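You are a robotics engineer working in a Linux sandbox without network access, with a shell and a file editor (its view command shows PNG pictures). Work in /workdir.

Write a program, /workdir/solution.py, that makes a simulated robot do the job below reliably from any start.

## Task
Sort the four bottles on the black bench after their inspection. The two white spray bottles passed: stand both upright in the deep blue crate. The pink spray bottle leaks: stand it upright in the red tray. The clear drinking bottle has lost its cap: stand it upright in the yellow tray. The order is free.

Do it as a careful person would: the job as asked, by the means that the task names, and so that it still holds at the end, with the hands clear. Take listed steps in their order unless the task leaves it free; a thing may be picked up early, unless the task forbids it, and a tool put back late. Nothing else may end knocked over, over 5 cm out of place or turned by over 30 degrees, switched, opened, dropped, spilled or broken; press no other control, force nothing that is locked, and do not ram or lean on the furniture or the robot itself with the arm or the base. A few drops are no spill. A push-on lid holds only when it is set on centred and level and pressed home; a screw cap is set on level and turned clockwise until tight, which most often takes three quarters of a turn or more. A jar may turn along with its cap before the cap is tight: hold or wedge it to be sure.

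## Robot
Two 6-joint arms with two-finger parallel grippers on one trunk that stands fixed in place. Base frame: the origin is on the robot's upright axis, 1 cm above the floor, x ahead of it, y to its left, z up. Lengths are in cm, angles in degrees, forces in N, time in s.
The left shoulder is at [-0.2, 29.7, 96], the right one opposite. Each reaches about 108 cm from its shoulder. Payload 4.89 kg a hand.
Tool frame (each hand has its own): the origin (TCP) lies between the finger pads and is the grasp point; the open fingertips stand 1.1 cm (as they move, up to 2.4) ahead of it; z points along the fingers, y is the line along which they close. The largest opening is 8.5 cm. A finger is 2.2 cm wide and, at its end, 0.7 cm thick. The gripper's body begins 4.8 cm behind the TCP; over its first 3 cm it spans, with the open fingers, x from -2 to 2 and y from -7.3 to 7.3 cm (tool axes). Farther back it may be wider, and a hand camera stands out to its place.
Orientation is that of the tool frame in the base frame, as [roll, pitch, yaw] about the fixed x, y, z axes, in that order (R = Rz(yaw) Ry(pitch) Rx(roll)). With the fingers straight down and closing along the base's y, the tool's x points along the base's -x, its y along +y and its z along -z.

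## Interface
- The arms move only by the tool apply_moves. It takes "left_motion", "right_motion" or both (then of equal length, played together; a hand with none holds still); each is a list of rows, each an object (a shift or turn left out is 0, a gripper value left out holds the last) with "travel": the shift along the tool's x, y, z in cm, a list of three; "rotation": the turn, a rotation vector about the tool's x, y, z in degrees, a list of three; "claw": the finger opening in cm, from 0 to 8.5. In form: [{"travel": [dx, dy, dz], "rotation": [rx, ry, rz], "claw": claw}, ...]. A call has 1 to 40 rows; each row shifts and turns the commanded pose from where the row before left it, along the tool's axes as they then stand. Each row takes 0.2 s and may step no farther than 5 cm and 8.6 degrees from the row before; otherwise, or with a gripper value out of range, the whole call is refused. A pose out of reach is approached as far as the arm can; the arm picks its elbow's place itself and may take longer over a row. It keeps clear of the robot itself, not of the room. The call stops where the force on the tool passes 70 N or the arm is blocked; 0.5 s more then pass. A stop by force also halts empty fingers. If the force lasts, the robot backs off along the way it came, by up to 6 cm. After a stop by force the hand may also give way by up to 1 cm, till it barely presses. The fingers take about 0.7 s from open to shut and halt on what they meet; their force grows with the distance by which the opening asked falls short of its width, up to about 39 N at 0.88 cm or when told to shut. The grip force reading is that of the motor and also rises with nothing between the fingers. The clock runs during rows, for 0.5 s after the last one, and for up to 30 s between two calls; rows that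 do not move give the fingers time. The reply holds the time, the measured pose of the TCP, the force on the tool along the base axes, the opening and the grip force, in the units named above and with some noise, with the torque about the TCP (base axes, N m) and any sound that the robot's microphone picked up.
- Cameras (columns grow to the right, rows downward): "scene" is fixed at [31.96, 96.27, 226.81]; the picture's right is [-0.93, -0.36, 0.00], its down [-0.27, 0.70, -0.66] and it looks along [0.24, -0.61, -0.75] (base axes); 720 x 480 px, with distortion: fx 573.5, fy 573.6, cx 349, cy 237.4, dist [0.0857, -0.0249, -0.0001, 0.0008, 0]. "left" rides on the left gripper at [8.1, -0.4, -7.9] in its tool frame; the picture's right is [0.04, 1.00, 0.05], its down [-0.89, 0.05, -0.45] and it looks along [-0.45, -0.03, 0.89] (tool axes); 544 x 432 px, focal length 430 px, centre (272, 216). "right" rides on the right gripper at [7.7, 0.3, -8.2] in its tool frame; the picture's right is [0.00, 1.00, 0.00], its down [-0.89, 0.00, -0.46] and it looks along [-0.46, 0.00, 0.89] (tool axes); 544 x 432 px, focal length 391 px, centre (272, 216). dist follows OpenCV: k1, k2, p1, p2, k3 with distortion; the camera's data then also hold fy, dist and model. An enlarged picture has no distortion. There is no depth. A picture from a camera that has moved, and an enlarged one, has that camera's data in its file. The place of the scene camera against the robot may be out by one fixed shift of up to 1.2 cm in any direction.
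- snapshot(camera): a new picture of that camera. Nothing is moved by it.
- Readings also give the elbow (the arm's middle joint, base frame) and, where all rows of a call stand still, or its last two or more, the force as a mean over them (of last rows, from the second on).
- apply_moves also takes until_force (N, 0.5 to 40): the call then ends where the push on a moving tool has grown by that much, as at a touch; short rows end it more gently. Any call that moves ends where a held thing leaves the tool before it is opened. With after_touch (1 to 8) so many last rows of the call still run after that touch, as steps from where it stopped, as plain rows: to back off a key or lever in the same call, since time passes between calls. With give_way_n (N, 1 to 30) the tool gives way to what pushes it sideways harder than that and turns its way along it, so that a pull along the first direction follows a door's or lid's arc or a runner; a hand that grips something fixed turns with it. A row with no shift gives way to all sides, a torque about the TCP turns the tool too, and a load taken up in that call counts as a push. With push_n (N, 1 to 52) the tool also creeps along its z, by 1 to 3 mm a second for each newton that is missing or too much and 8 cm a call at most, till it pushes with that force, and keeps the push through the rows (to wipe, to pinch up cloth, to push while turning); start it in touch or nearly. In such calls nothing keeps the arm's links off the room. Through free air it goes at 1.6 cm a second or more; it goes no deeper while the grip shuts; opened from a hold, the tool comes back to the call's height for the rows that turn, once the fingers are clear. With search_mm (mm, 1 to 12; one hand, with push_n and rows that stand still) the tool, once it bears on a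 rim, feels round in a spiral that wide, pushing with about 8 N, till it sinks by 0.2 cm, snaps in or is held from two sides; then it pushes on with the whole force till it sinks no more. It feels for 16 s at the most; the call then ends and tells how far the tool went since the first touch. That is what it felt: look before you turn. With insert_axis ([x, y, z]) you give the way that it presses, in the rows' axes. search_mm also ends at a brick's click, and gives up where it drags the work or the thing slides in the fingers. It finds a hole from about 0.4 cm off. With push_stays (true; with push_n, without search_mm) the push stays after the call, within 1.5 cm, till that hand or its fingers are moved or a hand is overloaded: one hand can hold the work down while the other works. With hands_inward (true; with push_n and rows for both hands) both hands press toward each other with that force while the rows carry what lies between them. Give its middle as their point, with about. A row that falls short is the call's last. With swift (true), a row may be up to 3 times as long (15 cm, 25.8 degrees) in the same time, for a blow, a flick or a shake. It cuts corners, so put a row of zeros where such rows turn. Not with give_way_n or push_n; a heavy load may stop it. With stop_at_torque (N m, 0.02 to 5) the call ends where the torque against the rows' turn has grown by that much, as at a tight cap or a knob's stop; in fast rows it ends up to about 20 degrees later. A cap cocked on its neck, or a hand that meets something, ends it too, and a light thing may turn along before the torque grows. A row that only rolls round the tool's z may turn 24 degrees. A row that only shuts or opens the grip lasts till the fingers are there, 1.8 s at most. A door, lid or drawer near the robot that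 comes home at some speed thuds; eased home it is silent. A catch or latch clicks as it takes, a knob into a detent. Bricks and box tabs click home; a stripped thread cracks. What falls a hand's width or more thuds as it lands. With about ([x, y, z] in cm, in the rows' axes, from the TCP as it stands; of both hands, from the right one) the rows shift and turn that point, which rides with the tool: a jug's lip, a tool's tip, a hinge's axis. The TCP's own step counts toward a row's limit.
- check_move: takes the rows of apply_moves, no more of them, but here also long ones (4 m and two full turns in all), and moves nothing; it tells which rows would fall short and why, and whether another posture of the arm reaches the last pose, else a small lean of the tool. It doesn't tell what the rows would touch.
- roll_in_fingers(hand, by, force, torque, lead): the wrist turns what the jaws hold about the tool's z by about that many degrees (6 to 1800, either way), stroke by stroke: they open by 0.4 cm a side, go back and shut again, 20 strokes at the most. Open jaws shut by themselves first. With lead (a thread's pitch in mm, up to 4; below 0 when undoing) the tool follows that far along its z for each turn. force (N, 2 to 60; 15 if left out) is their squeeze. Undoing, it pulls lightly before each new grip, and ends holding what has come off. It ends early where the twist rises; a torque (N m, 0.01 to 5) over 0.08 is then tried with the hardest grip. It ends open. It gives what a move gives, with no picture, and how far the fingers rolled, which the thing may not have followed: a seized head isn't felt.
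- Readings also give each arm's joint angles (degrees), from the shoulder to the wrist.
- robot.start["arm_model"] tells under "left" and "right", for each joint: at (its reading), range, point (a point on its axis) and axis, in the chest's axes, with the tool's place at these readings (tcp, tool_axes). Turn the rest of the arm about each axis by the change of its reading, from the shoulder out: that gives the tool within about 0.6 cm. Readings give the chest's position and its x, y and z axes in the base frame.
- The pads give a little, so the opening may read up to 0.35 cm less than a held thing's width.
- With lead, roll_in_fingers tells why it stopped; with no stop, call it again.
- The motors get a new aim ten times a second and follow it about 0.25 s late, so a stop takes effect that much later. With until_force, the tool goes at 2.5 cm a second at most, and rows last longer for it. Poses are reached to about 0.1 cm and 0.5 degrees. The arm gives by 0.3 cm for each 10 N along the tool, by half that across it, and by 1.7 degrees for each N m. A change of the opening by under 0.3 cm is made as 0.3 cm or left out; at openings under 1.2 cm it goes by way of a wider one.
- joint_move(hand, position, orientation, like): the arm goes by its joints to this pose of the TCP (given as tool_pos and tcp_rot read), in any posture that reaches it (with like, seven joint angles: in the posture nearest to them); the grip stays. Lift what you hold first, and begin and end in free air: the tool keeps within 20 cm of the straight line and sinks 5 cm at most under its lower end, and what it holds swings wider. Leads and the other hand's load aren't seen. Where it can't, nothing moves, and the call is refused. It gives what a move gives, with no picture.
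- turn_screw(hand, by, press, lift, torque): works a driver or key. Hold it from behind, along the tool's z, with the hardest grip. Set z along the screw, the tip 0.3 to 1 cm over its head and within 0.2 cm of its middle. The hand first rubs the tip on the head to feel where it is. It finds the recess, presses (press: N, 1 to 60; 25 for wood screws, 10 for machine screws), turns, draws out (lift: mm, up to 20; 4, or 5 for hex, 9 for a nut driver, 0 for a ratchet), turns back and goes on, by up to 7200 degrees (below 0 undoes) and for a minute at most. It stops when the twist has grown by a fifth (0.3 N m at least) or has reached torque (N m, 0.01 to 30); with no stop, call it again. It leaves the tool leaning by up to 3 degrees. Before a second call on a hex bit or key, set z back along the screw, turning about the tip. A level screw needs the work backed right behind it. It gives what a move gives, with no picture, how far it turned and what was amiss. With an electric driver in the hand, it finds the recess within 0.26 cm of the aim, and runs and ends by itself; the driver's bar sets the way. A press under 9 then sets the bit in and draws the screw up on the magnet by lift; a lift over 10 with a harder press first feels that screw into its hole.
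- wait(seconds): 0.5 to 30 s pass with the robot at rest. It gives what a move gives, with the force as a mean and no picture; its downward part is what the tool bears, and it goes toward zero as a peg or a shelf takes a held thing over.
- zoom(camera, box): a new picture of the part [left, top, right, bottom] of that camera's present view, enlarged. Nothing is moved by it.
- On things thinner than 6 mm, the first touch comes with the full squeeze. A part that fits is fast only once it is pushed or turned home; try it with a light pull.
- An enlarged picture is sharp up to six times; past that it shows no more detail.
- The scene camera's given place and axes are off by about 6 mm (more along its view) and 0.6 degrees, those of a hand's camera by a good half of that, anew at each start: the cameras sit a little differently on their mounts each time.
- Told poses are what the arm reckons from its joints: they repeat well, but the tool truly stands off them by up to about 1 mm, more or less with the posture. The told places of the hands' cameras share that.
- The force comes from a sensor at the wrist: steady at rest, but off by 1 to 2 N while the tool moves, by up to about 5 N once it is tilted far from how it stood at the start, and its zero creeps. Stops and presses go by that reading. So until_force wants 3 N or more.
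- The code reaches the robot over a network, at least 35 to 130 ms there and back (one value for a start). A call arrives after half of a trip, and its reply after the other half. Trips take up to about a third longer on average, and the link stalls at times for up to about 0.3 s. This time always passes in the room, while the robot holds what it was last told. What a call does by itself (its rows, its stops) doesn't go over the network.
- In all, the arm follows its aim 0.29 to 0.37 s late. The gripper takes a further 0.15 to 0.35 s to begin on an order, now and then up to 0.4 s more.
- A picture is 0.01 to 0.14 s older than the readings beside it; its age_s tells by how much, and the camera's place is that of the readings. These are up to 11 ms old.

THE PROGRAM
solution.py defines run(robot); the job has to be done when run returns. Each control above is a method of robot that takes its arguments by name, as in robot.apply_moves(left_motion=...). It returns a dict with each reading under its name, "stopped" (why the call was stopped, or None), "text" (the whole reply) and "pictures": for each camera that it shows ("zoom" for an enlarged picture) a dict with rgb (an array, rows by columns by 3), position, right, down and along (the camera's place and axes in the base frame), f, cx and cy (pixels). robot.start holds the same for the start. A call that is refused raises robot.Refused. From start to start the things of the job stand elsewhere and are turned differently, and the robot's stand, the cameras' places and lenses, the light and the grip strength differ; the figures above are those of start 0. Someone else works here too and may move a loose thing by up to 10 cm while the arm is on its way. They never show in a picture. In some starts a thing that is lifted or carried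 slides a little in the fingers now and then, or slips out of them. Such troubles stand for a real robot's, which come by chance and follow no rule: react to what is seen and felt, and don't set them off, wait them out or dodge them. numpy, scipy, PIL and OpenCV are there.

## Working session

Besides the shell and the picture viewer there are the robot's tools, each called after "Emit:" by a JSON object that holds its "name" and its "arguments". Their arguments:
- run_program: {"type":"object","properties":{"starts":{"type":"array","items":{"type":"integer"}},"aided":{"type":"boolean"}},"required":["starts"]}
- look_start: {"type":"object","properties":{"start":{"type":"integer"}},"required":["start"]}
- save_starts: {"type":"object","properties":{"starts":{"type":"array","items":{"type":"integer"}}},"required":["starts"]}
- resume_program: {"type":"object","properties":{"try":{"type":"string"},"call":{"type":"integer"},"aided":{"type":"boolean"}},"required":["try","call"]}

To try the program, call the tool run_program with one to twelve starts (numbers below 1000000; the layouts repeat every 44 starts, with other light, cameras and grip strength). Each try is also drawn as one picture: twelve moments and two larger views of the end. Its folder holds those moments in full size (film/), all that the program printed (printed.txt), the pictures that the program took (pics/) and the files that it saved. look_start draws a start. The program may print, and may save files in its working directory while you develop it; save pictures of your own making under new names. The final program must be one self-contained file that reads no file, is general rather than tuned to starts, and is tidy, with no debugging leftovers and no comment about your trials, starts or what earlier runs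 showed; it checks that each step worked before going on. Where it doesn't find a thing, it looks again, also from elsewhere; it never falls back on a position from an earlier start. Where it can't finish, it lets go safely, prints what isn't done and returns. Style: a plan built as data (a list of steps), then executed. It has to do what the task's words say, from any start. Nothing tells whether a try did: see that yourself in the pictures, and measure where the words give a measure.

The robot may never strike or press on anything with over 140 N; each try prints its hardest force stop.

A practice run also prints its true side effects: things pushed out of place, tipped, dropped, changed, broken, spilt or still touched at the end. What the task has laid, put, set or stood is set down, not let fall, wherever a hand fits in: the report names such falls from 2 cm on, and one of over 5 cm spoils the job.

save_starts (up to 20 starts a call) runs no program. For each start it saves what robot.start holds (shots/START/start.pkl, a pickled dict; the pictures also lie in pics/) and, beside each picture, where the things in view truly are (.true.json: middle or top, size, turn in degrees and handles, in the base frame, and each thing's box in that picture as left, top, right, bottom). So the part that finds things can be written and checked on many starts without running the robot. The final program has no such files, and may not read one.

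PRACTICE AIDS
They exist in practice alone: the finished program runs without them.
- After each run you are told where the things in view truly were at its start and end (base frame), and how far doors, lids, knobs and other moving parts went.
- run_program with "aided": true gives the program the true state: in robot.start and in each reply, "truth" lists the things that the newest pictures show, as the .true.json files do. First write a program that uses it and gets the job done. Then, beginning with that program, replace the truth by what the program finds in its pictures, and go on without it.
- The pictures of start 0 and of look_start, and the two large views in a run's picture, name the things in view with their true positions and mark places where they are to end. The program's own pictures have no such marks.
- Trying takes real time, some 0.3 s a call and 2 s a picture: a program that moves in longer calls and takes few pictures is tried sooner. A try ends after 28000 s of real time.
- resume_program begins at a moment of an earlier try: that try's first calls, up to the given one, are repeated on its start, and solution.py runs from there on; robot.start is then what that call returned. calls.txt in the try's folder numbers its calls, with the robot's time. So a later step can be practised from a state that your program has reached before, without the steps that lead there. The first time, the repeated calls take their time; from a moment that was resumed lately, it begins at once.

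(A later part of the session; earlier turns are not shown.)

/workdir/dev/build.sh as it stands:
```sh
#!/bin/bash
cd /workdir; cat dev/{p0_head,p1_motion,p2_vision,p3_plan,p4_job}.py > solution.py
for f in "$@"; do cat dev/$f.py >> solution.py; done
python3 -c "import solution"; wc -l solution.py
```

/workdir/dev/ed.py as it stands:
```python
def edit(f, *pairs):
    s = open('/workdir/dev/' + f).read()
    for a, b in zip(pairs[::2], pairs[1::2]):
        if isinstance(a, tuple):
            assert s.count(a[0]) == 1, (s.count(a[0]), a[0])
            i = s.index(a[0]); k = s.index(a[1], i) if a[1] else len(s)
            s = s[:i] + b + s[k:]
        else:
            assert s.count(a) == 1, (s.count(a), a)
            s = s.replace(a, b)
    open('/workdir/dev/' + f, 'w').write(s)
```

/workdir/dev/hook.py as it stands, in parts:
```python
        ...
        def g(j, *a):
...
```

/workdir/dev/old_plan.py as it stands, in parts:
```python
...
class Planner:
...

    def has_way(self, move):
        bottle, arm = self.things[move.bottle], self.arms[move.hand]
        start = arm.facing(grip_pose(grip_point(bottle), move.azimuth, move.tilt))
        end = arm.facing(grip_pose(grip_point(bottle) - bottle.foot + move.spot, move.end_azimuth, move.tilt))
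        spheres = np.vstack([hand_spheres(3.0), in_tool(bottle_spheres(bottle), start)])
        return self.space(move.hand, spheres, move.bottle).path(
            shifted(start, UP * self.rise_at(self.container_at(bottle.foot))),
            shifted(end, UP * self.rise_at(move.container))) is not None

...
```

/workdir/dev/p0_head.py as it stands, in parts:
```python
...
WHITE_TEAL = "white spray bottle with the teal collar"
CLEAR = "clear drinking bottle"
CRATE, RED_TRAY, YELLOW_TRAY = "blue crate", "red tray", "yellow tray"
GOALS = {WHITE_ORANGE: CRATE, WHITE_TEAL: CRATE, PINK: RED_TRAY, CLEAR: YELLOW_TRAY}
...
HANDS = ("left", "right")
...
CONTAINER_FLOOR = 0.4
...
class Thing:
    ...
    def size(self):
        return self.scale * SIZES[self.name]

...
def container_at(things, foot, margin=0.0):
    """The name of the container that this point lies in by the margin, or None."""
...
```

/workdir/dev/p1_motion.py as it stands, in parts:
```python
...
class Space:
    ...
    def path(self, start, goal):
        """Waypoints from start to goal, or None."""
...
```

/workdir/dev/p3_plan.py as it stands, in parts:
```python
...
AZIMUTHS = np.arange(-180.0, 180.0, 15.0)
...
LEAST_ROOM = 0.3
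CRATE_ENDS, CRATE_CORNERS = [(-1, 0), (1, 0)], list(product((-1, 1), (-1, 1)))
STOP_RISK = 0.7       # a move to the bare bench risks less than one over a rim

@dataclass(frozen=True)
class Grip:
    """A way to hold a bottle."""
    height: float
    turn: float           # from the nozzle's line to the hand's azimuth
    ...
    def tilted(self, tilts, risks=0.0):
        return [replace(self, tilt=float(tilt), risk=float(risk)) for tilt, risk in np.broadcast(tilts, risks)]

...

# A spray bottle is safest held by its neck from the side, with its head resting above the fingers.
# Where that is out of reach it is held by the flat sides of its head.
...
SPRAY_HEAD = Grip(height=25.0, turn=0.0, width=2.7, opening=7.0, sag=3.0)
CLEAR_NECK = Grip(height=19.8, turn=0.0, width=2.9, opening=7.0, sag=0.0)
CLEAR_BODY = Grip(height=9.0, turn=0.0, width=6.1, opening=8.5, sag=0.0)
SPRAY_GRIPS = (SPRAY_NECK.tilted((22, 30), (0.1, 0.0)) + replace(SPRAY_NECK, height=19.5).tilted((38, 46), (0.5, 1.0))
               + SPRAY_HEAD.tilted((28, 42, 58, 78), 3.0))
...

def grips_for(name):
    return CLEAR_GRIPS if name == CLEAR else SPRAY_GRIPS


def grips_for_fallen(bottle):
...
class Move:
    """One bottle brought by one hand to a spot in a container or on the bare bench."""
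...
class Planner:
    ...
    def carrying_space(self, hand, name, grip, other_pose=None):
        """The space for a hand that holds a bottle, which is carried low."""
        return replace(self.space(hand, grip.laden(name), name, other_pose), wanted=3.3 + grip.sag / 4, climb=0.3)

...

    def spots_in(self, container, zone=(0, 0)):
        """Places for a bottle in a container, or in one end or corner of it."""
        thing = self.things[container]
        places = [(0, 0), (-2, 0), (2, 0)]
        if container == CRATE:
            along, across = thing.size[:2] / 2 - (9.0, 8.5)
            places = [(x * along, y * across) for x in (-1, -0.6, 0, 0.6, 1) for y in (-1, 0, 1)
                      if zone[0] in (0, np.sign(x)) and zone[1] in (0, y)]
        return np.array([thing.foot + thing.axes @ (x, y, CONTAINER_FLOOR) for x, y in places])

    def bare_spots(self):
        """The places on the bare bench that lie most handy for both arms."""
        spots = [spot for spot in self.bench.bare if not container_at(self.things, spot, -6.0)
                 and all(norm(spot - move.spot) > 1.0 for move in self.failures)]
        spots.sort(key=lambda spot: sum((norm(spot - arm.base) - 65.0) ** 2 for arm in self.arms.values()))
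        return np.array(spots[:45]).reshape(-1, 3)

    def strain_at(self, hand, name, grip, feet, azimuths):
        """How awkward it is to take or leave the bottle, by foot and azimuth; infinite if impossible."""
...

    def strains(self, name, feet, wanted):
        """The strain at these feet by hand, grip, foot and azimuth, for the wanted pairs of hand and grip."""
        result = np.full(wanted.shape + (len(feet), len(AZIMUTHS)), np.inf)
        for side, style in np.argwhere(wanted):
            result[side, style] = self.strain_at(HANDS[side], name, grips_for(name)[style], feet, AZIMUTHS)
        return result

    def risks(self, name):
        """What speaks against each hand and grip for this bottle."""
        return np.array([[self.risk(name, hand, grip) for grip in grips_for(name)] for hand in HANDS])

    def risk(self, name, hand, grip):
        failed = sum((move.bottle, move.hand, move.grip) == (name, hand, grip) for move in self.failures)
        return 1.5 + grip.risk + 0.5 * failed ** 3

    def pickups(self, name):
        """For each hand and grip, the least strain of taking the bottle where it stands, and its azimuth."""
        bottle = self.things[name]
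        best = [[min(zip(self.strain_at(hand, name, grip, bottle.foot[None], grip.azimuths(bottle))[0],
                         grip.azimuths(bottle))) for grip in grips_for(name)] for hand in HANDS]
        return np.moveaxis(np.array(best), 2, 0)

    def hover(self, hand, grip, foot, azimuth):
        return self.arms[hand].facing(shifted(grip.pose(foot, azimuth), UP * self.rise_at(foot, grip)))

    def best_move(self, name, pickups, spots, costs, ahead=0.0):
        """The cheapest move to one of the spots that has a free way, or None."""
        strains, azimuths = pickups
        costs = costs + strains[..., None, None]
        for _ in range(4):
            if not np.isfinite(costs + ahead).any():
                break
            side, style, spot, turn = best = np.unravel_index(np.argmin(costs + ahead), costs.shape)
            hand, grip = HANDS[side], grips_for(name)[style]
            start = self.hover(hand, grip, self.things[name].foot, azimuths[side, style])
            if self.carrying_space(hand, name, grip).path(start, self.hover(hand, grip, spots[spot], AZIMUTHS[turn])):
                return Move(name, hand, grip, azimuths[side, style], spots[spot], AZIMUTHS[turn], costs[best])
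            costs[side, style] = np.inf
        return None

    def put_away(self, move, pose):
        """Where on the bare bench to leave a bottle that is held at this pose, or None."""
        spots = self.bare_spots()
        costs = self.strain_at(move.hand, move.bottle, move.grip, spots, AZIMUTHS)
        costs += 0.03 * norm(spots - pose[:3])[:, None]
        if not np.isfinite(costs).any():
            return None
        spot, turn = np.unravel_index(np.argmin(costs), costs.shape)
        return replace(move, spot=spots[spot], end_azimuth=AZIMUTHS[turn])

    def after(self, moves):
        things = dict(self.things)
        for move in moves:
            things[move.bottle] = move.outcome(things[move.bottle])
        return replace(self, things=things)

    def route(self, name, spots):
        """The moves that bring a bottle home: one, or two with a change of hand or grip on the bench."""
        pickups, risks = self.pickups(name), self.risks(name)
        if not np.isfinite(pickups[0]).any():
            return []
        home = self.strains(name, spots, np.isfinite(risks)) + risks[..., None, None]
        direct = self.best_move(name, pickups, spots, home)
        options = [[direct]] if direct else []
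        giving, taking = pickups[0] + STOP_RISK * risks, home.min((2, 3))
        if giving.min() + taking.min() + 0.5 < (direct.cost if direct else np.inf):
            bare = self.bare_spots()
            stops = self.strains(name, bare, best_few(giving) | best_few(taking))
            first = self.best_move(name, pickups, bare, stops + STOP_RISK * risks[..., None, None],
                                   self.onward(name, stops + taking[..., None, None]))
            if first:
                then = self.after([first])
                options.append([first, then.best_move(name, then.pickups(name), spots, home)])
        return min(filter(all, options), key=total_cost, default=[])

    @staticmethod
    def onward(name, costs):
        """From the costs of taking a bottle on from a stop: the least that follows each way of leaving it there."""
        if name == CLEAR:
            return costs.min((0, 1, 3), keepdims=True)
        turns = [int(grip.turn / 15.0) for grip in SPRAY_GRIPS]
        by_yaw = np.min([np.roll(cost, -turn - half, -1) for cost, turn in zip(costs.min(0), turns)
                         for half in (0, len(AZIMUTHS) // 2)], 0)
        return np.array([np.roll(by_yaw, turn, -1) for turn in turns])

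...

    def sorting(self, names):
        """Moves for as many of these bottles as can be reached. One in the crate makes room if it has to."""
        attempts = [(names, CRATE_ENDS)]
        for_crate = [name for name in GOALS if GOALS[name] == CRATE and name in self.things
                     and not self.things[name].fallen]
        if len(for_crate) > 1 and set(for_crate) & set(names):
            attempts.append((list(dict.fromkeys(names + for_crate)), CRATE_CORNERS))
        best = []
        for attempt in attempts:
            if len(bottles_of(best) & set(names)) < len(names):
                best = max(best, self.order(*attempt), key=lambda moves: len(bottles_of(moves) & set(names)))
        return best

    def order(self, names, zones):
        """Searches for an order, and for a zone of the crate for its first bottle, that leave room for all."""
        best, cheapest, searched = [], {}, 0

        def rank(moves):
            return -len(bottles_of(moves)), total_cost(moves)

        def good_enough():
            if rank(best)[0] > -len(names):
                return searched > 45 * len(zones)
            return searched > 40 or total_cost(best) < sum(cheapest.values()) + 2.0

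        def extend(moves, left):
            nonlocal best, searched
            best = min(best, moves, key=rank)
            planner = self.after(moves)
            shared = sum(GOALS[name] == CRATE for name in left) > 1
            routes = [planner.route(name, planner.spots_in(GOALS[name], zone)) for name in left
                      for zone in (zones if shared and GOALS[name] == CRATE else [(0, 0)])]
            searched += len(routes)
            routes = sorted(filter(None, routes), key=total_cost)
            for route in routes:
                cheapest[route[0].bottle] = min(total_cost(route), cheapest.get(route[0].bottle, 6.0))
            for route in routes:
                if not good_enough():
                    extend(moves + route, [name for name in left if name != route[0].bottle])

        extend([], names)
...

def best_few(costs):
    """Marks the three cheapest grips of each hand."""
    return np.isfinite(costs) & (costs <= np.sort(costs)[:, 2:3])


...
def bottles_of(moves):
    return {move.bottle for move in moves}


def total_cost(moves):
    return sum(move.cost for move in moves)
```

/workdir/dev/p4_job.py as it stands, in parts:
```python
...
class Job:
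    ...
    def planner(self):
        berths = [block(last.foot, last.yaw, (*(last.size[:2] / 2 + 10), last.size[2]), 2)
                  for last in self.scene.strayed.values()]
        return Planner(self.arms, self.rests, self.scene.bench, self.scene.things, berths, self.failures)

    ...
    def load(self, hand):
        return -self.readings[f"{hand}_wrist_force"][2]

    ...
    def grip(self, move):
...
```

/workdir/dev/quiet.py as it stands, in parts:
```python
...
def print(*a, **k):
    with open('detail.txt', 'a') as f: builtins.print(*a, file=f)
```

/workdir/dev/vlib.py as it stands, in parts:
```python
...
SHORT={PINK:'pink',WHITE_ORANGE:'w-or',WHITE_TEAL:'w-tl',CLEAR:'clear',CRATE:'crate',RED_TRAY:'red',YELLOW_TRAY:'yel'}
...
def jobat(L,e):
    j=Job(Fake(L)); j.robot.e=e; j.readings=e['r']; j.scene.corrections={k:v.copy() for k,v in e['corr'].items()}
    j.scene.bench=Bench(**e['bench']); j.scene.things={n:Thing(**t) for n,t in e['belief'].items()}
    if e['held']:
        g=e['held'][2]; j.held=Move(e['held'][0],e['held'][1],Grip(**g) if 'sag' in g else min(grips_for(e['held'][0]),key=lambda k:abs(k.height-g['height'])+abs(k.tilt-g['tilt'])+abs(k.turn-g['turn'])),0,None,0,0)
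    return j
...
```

Emit:
{"name": "run_program", "arguments": {"starts": [27], "aided": true}}

```text
start 27: the program ran to its end; ended at 548 s after 272 calls; force stops 0; side effects: none; picture: runs/021_start27/film.png
truly, at the start (base frame, cm): spray bottle middle [48.4, -38.9, 110.9], turned 48.0 degrees; parts tray middle [88.0, -32.5, 100.2], turned 112.0 degrees; spray bottle middle [51.7, -19.1, 110.9], turned -160.0 degrees; grey tote middle [85.5, 31.9, 106.2], turned -7.0 degrees; spray bottle middle [76.2, 8.8, 110.9], turned -120.0 degrees; water bottle middle [73.9, -3.5, 108.1], turned 63.0 degrees; parts tray middle [51.2, 8.8, 100.2], turned -164.0 degrees; second spray bottle trigger middle [55.2, -17.9, 119.9], turned to -0.0 degrees (shut 0.0, open 20.0); spray bottle trigger middle [46.0, -41.6, 119.9], turned to -0.0 degrees (shut 0.0, open 20.0)
truly, at the end (base frame, cm): spray bottle middle [88.0, -32.6, 111.3], turned 58.0 degrees; parts tray middle [88.0, -32.5, 100.2], turned 112.0 degrees; spray bottle middle [77.6, 25.7, 111.3], turned -164.0 degrees; grey tote middle [85.5, 31.9, 106.2], turned -7.0 degrees; spray bottle middle [92.7, 31.4, 111.3], turned -137.0 degrees; water bottle middle [53.5, 9.2, 108.5], turned 33.0 degrees; parts tray middle [51.2, 8.8, 100.2], turned -164.0 degrees
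truly, parts that move: second spray bottle trigger turns from 0 (shut) to 20 (open) degrees: -0 at the start, -0 to -0 on the way, -0 at the end; spray bottle trigger turns from 0 (shut) to 20 (open) degrees: -0 at the start, -0 to -0 on the way, -0 at the end; third spray bottle trigger turns from 0 (shut) to 20 (open) degrees: -0 at the start, -0 to -0 on the way, -0 at the end
clear drinking bottle 12.0 17.6:4.04 17.9:3.84 18.2:3.69 18.5:3.44 18.8:3.25 19.1:3.04 19.4:2.81 19.7:2.72 20.0:2.68 20.3:2.64 20.6:2.60 20.9:2.60 21.2:2.56 21.5:2.56 21.8:2.56 22.1:2.56
white spray bottle with the orange collar 30.0 17.6:4.56 17.9:4.28 18.2:3.84 18.5:3.60 18.8:3.20 19.1:3.12 19.4:3.16 19.7:3.25 20.0:3.25 20.3:3.25 20.6:3.25 20.9:3.25
white spray bottle with the teal collar 42.0 22.6:3.28 23.0:3.28 23.4:3.28 23.8:3.28 24.2:3.20 24.6:2.40 25.0:2.40 25.4:2.40 25.8:2.40 26.2:2.40
All four bottles stand where they belong.
```

```bash
cd /workdir; mkdir -p dev/v2; cp dev/p?_*.py dev/v2/; cat > dev/t_plan.py <<'E'
exec(open('/workdir/dev/vlib.py').read())
tot=[]
def show(j,names):
    t0=time.process_time(); P=j.planner(); M=P.sorting(names); out=[]; r=0
    for k,m in enumerate(M):
        c=container_at(P.things,m.spot); g=m.grip
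        po=1 if m.bottle==CLEAR or g.height>22 else np.interp(g.tilt,(16,23,30,38,46),(.02,.03,.08,.3,.65))
        pf={CRATE:.7,None:.4}.get(c,.55)-.2*(po==1); r+=6.5*po*pf
        out.append('%s/%s/%s%d%s:%.1f'%(SHORT[m.bottle],m.hand[0],'H' if g.height>22 else '',g.tilt,'' if c else '>',m.cost))
    tot.append((r,len(M),time.process_time()-t0)); print('%.0fs'%(time.process_time()-t0),len(bottles_of(M)),'%.1f%%'%r,' '.join(out),flush=True)
for d in sys.argv[1:]:
    L=pickle.load(open(d+'/log.pkl','rb')); e=[e for e in L['log'] if len(e['belief'])==7][0]
    print(d[14:],end=' '); show(jobat(L,e),list(GOALS))
    if d.endswith('011_start25'): show(jobat(L,L['log'][-1]),[WHITE_TEAL])
print(np.mean(tot,0))
E
export OMP_NUM_THREADS=1 OPENBLAS_NUM_THREADS=1; python3 dev/t_plan.py runs/019_start* > /tmp/a.txt & python3 dev/t_plan.py runs/020_start* > /tmp/b.txt; wait; cat /tmp/a.txt /tmp/b.txt
```

```text
44 9s 4 6.0% w-or/l/38:2.1 pink/r/30:3.5 clear/r/45:4.7 w-tl/r/46>:2.5 w-tl/l/30:2.8
51 5s 4 5.3% w-tl/l/38:2.5 pink/l/30:3.9 w-or/l/38:3.9 clear/l/55:5.0
53 5s 4 5.3% w-or/l/38:2.5 w-tl/l/38:5.1 pink/l/30:2.2 clear/r/36:4.9
55 8s 4 7.4% pink/l/30:2.1 w-tl/l/H42:5.0 w-or/r/30>:1.5 w-or/l/38:6.5 clear/r/45:4.8
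56 12s 4 4.6% pink/r/30:2.8 w-tl/l/22>:2.6 w-tl/l/30:1.9 w-or/r/30>:1.6 w-or/l/38:2.5 clear/r/55:4.7
57 5s 4 8.0% w-or/l/38:2.6 pink/l/38:3.9 w-tl/l/H58:4.9 clear/l/45:4.8
58 9s 4 6.3% w-or/l/38:2.3 pink/l/38>:1.7 pink/r/30:1.9 w-tl/r/30>:1.5 w-tl/l/38:2.5 clear/r/36:4.9
59 12s 4 9.8% pink/r/38:2.7 clear/l/45:4.8 w-or/r/H78>:3.2 w-or/l/38:2.4 w-tl/r/38>:2.2 w-tl/l/46:3.3
60 4s 4 7.9% w-or/l/30:2.3 w-tl/l/46:3.8 pink/r/46:3.9 clear/l/45:4.7
62 7s 4 6.3% w-tl/l/38:2.4 pink/r/38:2.5 clear/l/36:5.0 w-or/r/30>:1.2 w-or/l/38:3.1
63 5s 4 10.8% w-tl/l/H58:4.7 w-or/l/46:3.5 clear/l/55:4.9 pink/r/H58:5.2
69 21s 4 8.5% w-or/l/38:3.7 w-tl/r/H78>:3.8 w-tl/l/H42:4.9 pink/r/30:2.7 clear/r/45:4.8
[7.16 4.83 8.55]
20 5s 4 7.7% pink/r/38:2.8 w-tl/l/46:2.9 w-or/l/38:4.2 clear/l/55:5.0
22 6s 4 6.1% w-or/l/46:3.2 pink/l/30>:1.5 pink/r/30:2.3 w-tl/l/30:2.8 clear/l/36:4.9
23 8s 4 5.5% pink/r/38:2.4 w-or/r/30>:1.1 w-or/l/38:2.4 w-tl/r/30>:1.4 w-tl/l/30:3.1 clear/r/45:4.7
26 6s 4 5.3% w-tl/l/38:2.5 w-or/l/38:3.2 pink/r/30:1.9 clear/r/45:4.8
27 4s 4 7.7% w-or/l/38:2.3 pink/r/38:2.5 w-tl/l/46:3.9 clear/r/45:4.7
29 6s 4 5.1% w-or/l/38:2.5 pink/r/38:3.0 w-tl/l/30:4.8 clear/r/28:5.0
30 8s 4 9.8% pink/l/38:2.9 w-tl/l/H28:5.0 w-or/r/30>:1.8 w-or/l/46:3.5 clear/r/45:4.9
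31 5s 4 6.2% w-tl/l/30:3.2 pink/r/30:3.5 w-or/l/H28:5.0 clear/r/45:4.7
32 8s 4 5.3% w-tl/l/38:2.4 pink/l/30>:1.4 pink/r/30:2.0 w-or/r/38>:1.9 w-or/l/30:2.7 clear/r/45:4.7
65 9s 4 7.8% pink/r/38:2.7 w-tl/l/38:2.8 clear/r/55:4.8 w-or/r/46>:3.1 w-or/l/38:2.5
68 12s 4 10.2% pink/r/H42:6.2 w-or/r/30>:1.3 w-or/l/38:4.0 clear/r/45:4.8 w-tl/r/38>:2.2 w-tl/l/H42:4.9
72 7s 4 6.5% w-or/l/30:3.3 w-tl/r/30>:1.3 w-tl/l/38:2.8 clear/l/55:4.8 pink/r/H42:4.8
[6.91 4.83 7.09]
```

```bash
cd /workdir; python3 - <<'E'
exec(open('/workdir/dev/ed.py').read())
edit('p3_plan.py',
('CRATE_ENDS, CRATE_CORNERS =','\n\n\n@dataclass(frozen'),
'''STOP_RISK = 0.4       # a move to the bare bench risks less than one over a rim
MAX_FAILURES = 5      # a hand and grip that has failed so often is not tried again
BEAM_WIDTH = 4

# Places in the crate, as parts of its usable half length and half width, and its ends and corners among them.
CRATE_PLACES = np.array(list(product((-1, -0.6, 0, 0.6, 1), (-1, 0, 1))))
CRATE_ZONES = [(np.sign(CRATE_PLACES) == zone).all(1) for zone in product((-1, 1), (-1, 0, 1))]''',
('# A spray bottle is safest','CLEAR_NECK = '),
'''# A spray bottle is safest held by its neck from the side, with collar and head above nearly level fingers.
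# Where that is out of reach it is held by the flat sides of its head.
SPRAY_NECK = Grip(height=19.1, turn=90.0, width=3.1, opening=4.7, sag=3.0)
SPRAY_HEAD = Grip(height=25.0, turn=0.0, width=2.7, opening=7.0, sag=1.5)
''',
('SPRAY_GRIPS = (','\n\n\ndef grips_for(name'),
'''SPRAY_GRIPS = (SPRAY_NECK.tilted((16, 23, 30, 37), (0.0, 0.3, 1.2, 4.0))
               + replace(SPRAY_NECK, height=19.5).tilted([45], 11.0) + SPRAY_HEAD.tilted((28, 42, 58, 78), 12.0))
CLEAR_GRIPS = CLEAR_NECK.tilted((20, 28, 36, 45, 55, 67, 82), (12.6, 12.3, 12.1, 12.0, 12.0, 12.2, 12.4))''',
('    def spots_in(','    def bare_spots'),
'''    def spots_in(self, container):
        """Places for a bottle in a container."""
        thing = self.things[container]
        places = CRATE_PLACES * (thing.size[:2] / 2 - (9.0, 8.5)) if container == CRATE else [(0, 0), (-2, 0), (2, 0)]
        return np.array([thing.foot + thing.axes @ (x, y, CONTAINER_FLOOR) for x, y in places])

''',
('    def strains(self','    def pickups('),
'''    def strains(self, name, feet, wanted):
        """The strain at these feet by hand, grip, foot and azimuth, for the wanted pairs of hand and grip."""
        result = np.full(wanted.shape + (len(feet), len(AZIMUTHS)), np.inf)
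        for side, style in np.argwhere(wanted):
            result[side, style] = self.strain_at(HANDS[side], name, grips_for(name)[style], feet, AZIMUTHS)
        return result

    def risks(self, name):
        """What speaks against each hand and grip for this bottle."""
        return np.array([[self.risk(name, hand, grip) for grip in grips_for(name)] for hand in HANDS])

    def risk(self, name, hand, grip):
        failed = sum((move.bottle, move.hand, move.grip) == (name, hand, grip) for move in self.failures)
        return 2.5 + grip.risk + 0.5 * failed ** 3 if failed < MAX_FAILURES else np.inf

    def home_costs(self, name):
        """The cost of leaving the bottle in its container, by hand, grip, spot and azimuth."""
        risks = self.risks(name)
        return self.strains(name, self.spots_in(GOALS[name]), np.isfinite(risks)) + risks[..., None, None]

''',
('    def best_move(','    def put_away'),
'''    def has_way(self, move):
        start = self.hover(move.hand, move.grip, self.things[move.bottle].foot, move.azimuth)
        goal = self.hover(move.hand, move.grip, move.spot, move.end_azimuth)
        return self.carrying_space(move.hand, move.bottle, move.grip).path(start, goal) is not None

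''',
('    def route(self','    @staticmethod\n    def onward'),
'''    def routes(self, name, zones):
        """For each zone, the moves that bring a bottle there: one, or two with a change of hand or grip between."""
        pickups, risks = self.pickups(name), self.risks(name)
        giving = pickups[0] + STOP_RISK * risks
        if not np.isfinite(giving).any():
            return []
        spots, bare, everywhere = self.spots_in(GOALS[name]), self.bare_spots(), self.home_costs(name)
        homes = [np.where(zone[:, None], everywhere, np.inf) for zone in zones] or [everywhere]
        wanted = np.any([best_few(giving)] + [best_few(home.min((2, 3))) for home in homes], 0)
        routes, stops = [], None
        for home in homes:
            options = [[best_move(name, pickups, spots, home)]]
            if giving.min() + home.min() + 0.5 < (pickups[0] + home.min((2, 3))).min():
                stops = self.strains(name, bare, wanted) if stops is None else stops
                first = best_move(name, pickups, bare, stops + STOP_RISK * risks[..., None, None],
                                  self.onward(name, stops + home.min((2, 3), keepdims=True)))
                if first:
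                    options.append([first, best_move(name, self.after([first]).pickups(name), spots, home)])
            routes += sorted(filter(all, options), key=total_cost)[:1]
        return routes

''',
('    def sorting(self','def best_few'),
'''    def sorting(self, names):
        """Moves for as many of these bottles as can be reached. One in the crate makes room if it has to."""
        moves = self.order(names)
        in_crate = [name for name in GOALS if GOALS[name] == CRATE and name not in names
                    and name in self.things and not self.things[name].fallen]
        if in_crate and any(GOALS[name] == CRATE for name in set(names) - bottles_of(moves)):
            moves = max(moves, self.order(names + in_crate), key=lambda option: len(bottles_of(option) & set(names)))
        for index, move in enumerate(moves):
            if not self.after(moves[:index]).has_way(move):
                return replace(self, failures=self.failures + [move] * MAX_FAILURES).sorting(names)
        return moves

    def order(self, names):
        """A beam search for the order of the bottles, and for a place in the crate that leaves room for the next."""
        def alone(planner, name, left):
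            return replace(planner, things={key: thing for key, thing in planner.things.items()
                                            if key == name or key not in left})

        def outlook(moves):
            left = set(names) - bottles_of(moves)
            return total_cost(moves) + sum(
                max(least[name], min(alone(self.after(moves), name, left).home_costs(name).min(), 99.0))
                if any(GOALS[move.bottle] == GOALS[name] for move in moves) else least[name] for name in left)

        least = {name: min(map(total_cost, alone(self, name, names).routes(name, [])), default=99.0) for name in names}
        beam = [[]]
        for _ in names:
            options = {}
            for moves in beam:
                left = [name for name in names if name not in bottles_of(moves)]
                for name in left:
                    shared = sum(GOALS[other] == GOALS[name] for other in left) > 1
                    for route in self.after(moves).routes(name, CRATE_ZONES * shared):
                        state = frozenset({move.bottle: tuple(move.spot) for move in moves + route}.items())
                        options[state] = min(moves + route, options.get(state, moves + route), key=total_cost)
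            if not options:
                break
            beam = sorted(options.values(), key=outlook)[:BEAM_WIDTH]
        return beam[0]


def best_move(name, pickups, spots, costs, ahead=0.0):
    """The cheapest move to one of the spots, counting the costs that lie ahead of it, or None."""
    strains, azimuths = pickups
    costs = costs + strains[..., None, None]
    if not np.isfinite(costs + ahead).any():
        return None
    side, style, spot, turn = best = np.unravel_index(np.argmin(costs + ahead), costs.shape)
    return Move(name, HANDS[side], grips_for(name)[style], azimuths[side, style], spots[spot], AZIMUTHS[turn],
                costs[best])


''')
E
export OMP_NUM_THREADS=1 OPENBLAS_NUM_THREADS=1; python3 dev/t_plan.py runs/019_start* > /tmp/a.txt & python3 dev/t_plan.py runs/020_start* > /tmp/b.txt; wait; cat /tmp/a.txt /tmp/b.txt
```

```text
44 18s 4 3.8% w-or/l/23:4.9 w-tl/r/37>:4.7 w-tl/l/30:5.1 pink/r/30:4.7 clear/r/45:14.7
51 19s 4 3.8% w-tl/l/30:5.5 clear/l/55:14.9 pink/l/37>:4.1 pink/l/30:7.2 w-or/l/23:6.7
53 15s 4 3.8% w-or/l/37:7.1 w-tl/l/23:7.5 pink/l/23:4.1 clear/r/36:14.9
55 27s 4 4.2% w-tl/r/H58>:6.3 w-tl/l/23:5.4 pink/r/23:3.8 w-or/r/16>:1.4 w-or/l/30:5.7 clear/r/45:14.8
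56 61s 4 3.1% w-tl/l/23:6.4 w-or/r/30>:2.1 w-or/l/30:5.3 pink/r/23:3.6 clear/r/55:14.7
57 65s 4 3.1% w-or/l/30:6.3 clear/l/45:16.0 w-tl/l/30:10.4 pink/l/16>:1.8 pink/r/16:4.3
58 104s 4 4.2% w-or/l/30:5.5 pink/l/37>:2.9 pink/r/30:4.1 w-tl/r/30>:1.9 w-tl/l/30:6.6 clear/r/36:14.9
59 39s 4 5.5% w-tl/r/H58>:5.9 w-tl/l/37:7.5 pink/r/23:4.9 clear/l/45:14.8 w-or/r/30>:1.8 w-or/l/30:7.9
60 33s 4 5.3% w-or/l/30:4.5 w-tl/l/37:9.1 pink/r/H58>:6.2 pink/r/23:3.2 clear/l/45:14.7
62 35s 4 3.2% w-tl/l/30:6.7 pink/l/16>:1.4 pink/r/16:3.5 clear/l/36:15.0 w-or/r/23>:1.4 w-or/l/30:6.7
63 45s 4 4.6% pink/l/H42>:6.0 pink/r/23:3.4 w-tl/r/30>:5.5 w-tl/l/30:4.4 w-or/l/30:5.5 clear/l/55:14.9
69 26s 4 6.3% pink/r/30:5.5 w-or/l/37:8.9 clear/r/36:14.9 w-tl/r/H78>:6.2 w-tl/l/37:10.2
[ 4.24  5.33 40.61]
20 34s 4 3.3% w-tl/l/30:5.9 pink/r/30:5.3 clear/l/55:14.8 w-or/r/16>:2.4 w-or/l/30:4.5
22 32s 4 3.5% pink/l/30>:2.7 pink/r/23:3.7 w-tl/l/30:5.0 w-or/r/30>:2.5 w-or/l/30:5.1 clear/l/36:14.9
23 35s 4 3.5% pink/r/30:5.5 w-or/r/16>:1.1 w-or/l/30:6.2 w-tl/r/30>:1.9 w-tl/l/30:5.3 clear/r/45:14.7
26 25s 4 4.2% w-tl/l/37:7.2 w-or/l/30:6.6 pink/r/30:4.1 clear/r/45:14.8
27 18s 4 4.2% w-tl/l/37:9.7 w-or/l/30:4.9 pink/r/30:5.2 clear/r/45:14.7
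29 32s 4 3.2% w-or/l/30:6.2 pink/l/23>:1.4 pink/r/23:4.8 w-tl/l/30:7.0 clear/r/28:15.0
30 22s 4 4.7% w-tl/l/H58>:6.3 w-tl/l/30:6.2 w-or/r/23>:1.9 w-or/l/30:6.4 clear/r/45:14.7 pink/r/30:4.3
31 22s 4 4.4% w-tl/l/30:5.4 w-or/r/H58>:6.3 w-or/l/30:7.7 pink/r/23:3.5 clear/r/45:14.7
32 28s 4 3.8% w-tl/l/23:4.9 w-or/r/37>:3.9 w-or/l/30:4.4 pink/r/30:4.4 clear/r/45:14.7
65 93s 4 4.4% clear/r/55:14.8 w-tl/l/30:5.4 w-or/r/H78>:6.2 w-or/l/30:5.0 pink/r/23:3.6
68 20s 4 6.0% w-tl/r/37>:3.8 w-tl/l/37:10.4 w-or/r/H78>:6.2 w-or/l/30:8.3 pink/r/23:3.5 clear/r/45:14.8
72 41s 4 4.7% pink/r/H42>:6.1 pink/r/30:4.3 w-or/l/30:5.5 w-tl/r/23>:1.5 w-tl/l/30:6.4 clear/l/55:14.8
[ 4.15  5.25 33.23]
```

```bash
cd /workdir; ls runs/020_start20; cat runs/020_start20/printed.txt | head; python3 - <<'E'
import pickle,glob,numpy as np
for d in sorted(glob.glob('/workdir/runs/0[12][09]_start*')):
    if '010_' in d: continue
    L=pickle.load(open(d+'/log.pkl','rb')); e=[e for e in L['log'] if len(e['belief'])==7][0]
    b=e['belief']; print(d[-2:],*[tuple(b[n]['foot'][:2].round().astype(int).tolist()) for n in ("pink spray bottle","white spray bottle with the orange collar","white spray bottle with the teal collar","clear drinking bottle")])
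E
dev/build.sh hook
```

```text
calls.txt
detail.txt
film
film.png
log.pkl
pics
printed.txt
solution.py
All four bottles stand where they belong.
44 (77, -7) (54, -1) (76, -48) (91, -8)
51 (79, 44) (83, 9) (68, 25) (87, 70)
53 (47, -27) (80, 9) (53, -19) (97, -2)
55 (46, -19) (78, -20) (52, -39) (89, 6)
56 (71, -15) (59, -41) (50, -49) (83, -4)
57 (46, 36) (82, 38) (63, 39) (76, 82)
58 (65, 4) (51, -5) (76, -20) (97, -4)
59 (48, -29) (70, -27) (63, -45) (95, 8)
60 (64, -46) (45, -21) (63, -14) (90, 6)
62 (63, -22) (77, -6) (43, -18) (98, 10)
63 (45, -29) (78, -5) (73, 14) (88, 13)
69 (62, -14) (64, -2) (55, -39) (93, -2)
20 (54, -27) (64, -1) (47, -10) (93, 13)
22 (45, 1) (72, -3) (50, -11) (98, 2)
23 (61, -33) (78, -31) (82, -13) (96, -21)
26 (47, -20) (45, -9) (61, 0) (95, -5)
27 (49, -39) (51, -19) (76, 9) (74, -3)
29 (56, -22) (61, -10) (53, -39) (103, -12)
30 (64, -9) (57, -41) (48, -30) (97, -21)
31 (64, -30) (49, -46) (47, -32) (75, -10)
32 (74, -17) (71, -36) (51, -18) (92, -12)
65 (60, -16) (62, -45) (73, 1) (75, -25)
68 (69, -29) (69, -41) (60, -60) (99, -20)
72 (89, -19) (66, -1) (69, -12) (88, 8)
1737 solution.py
```

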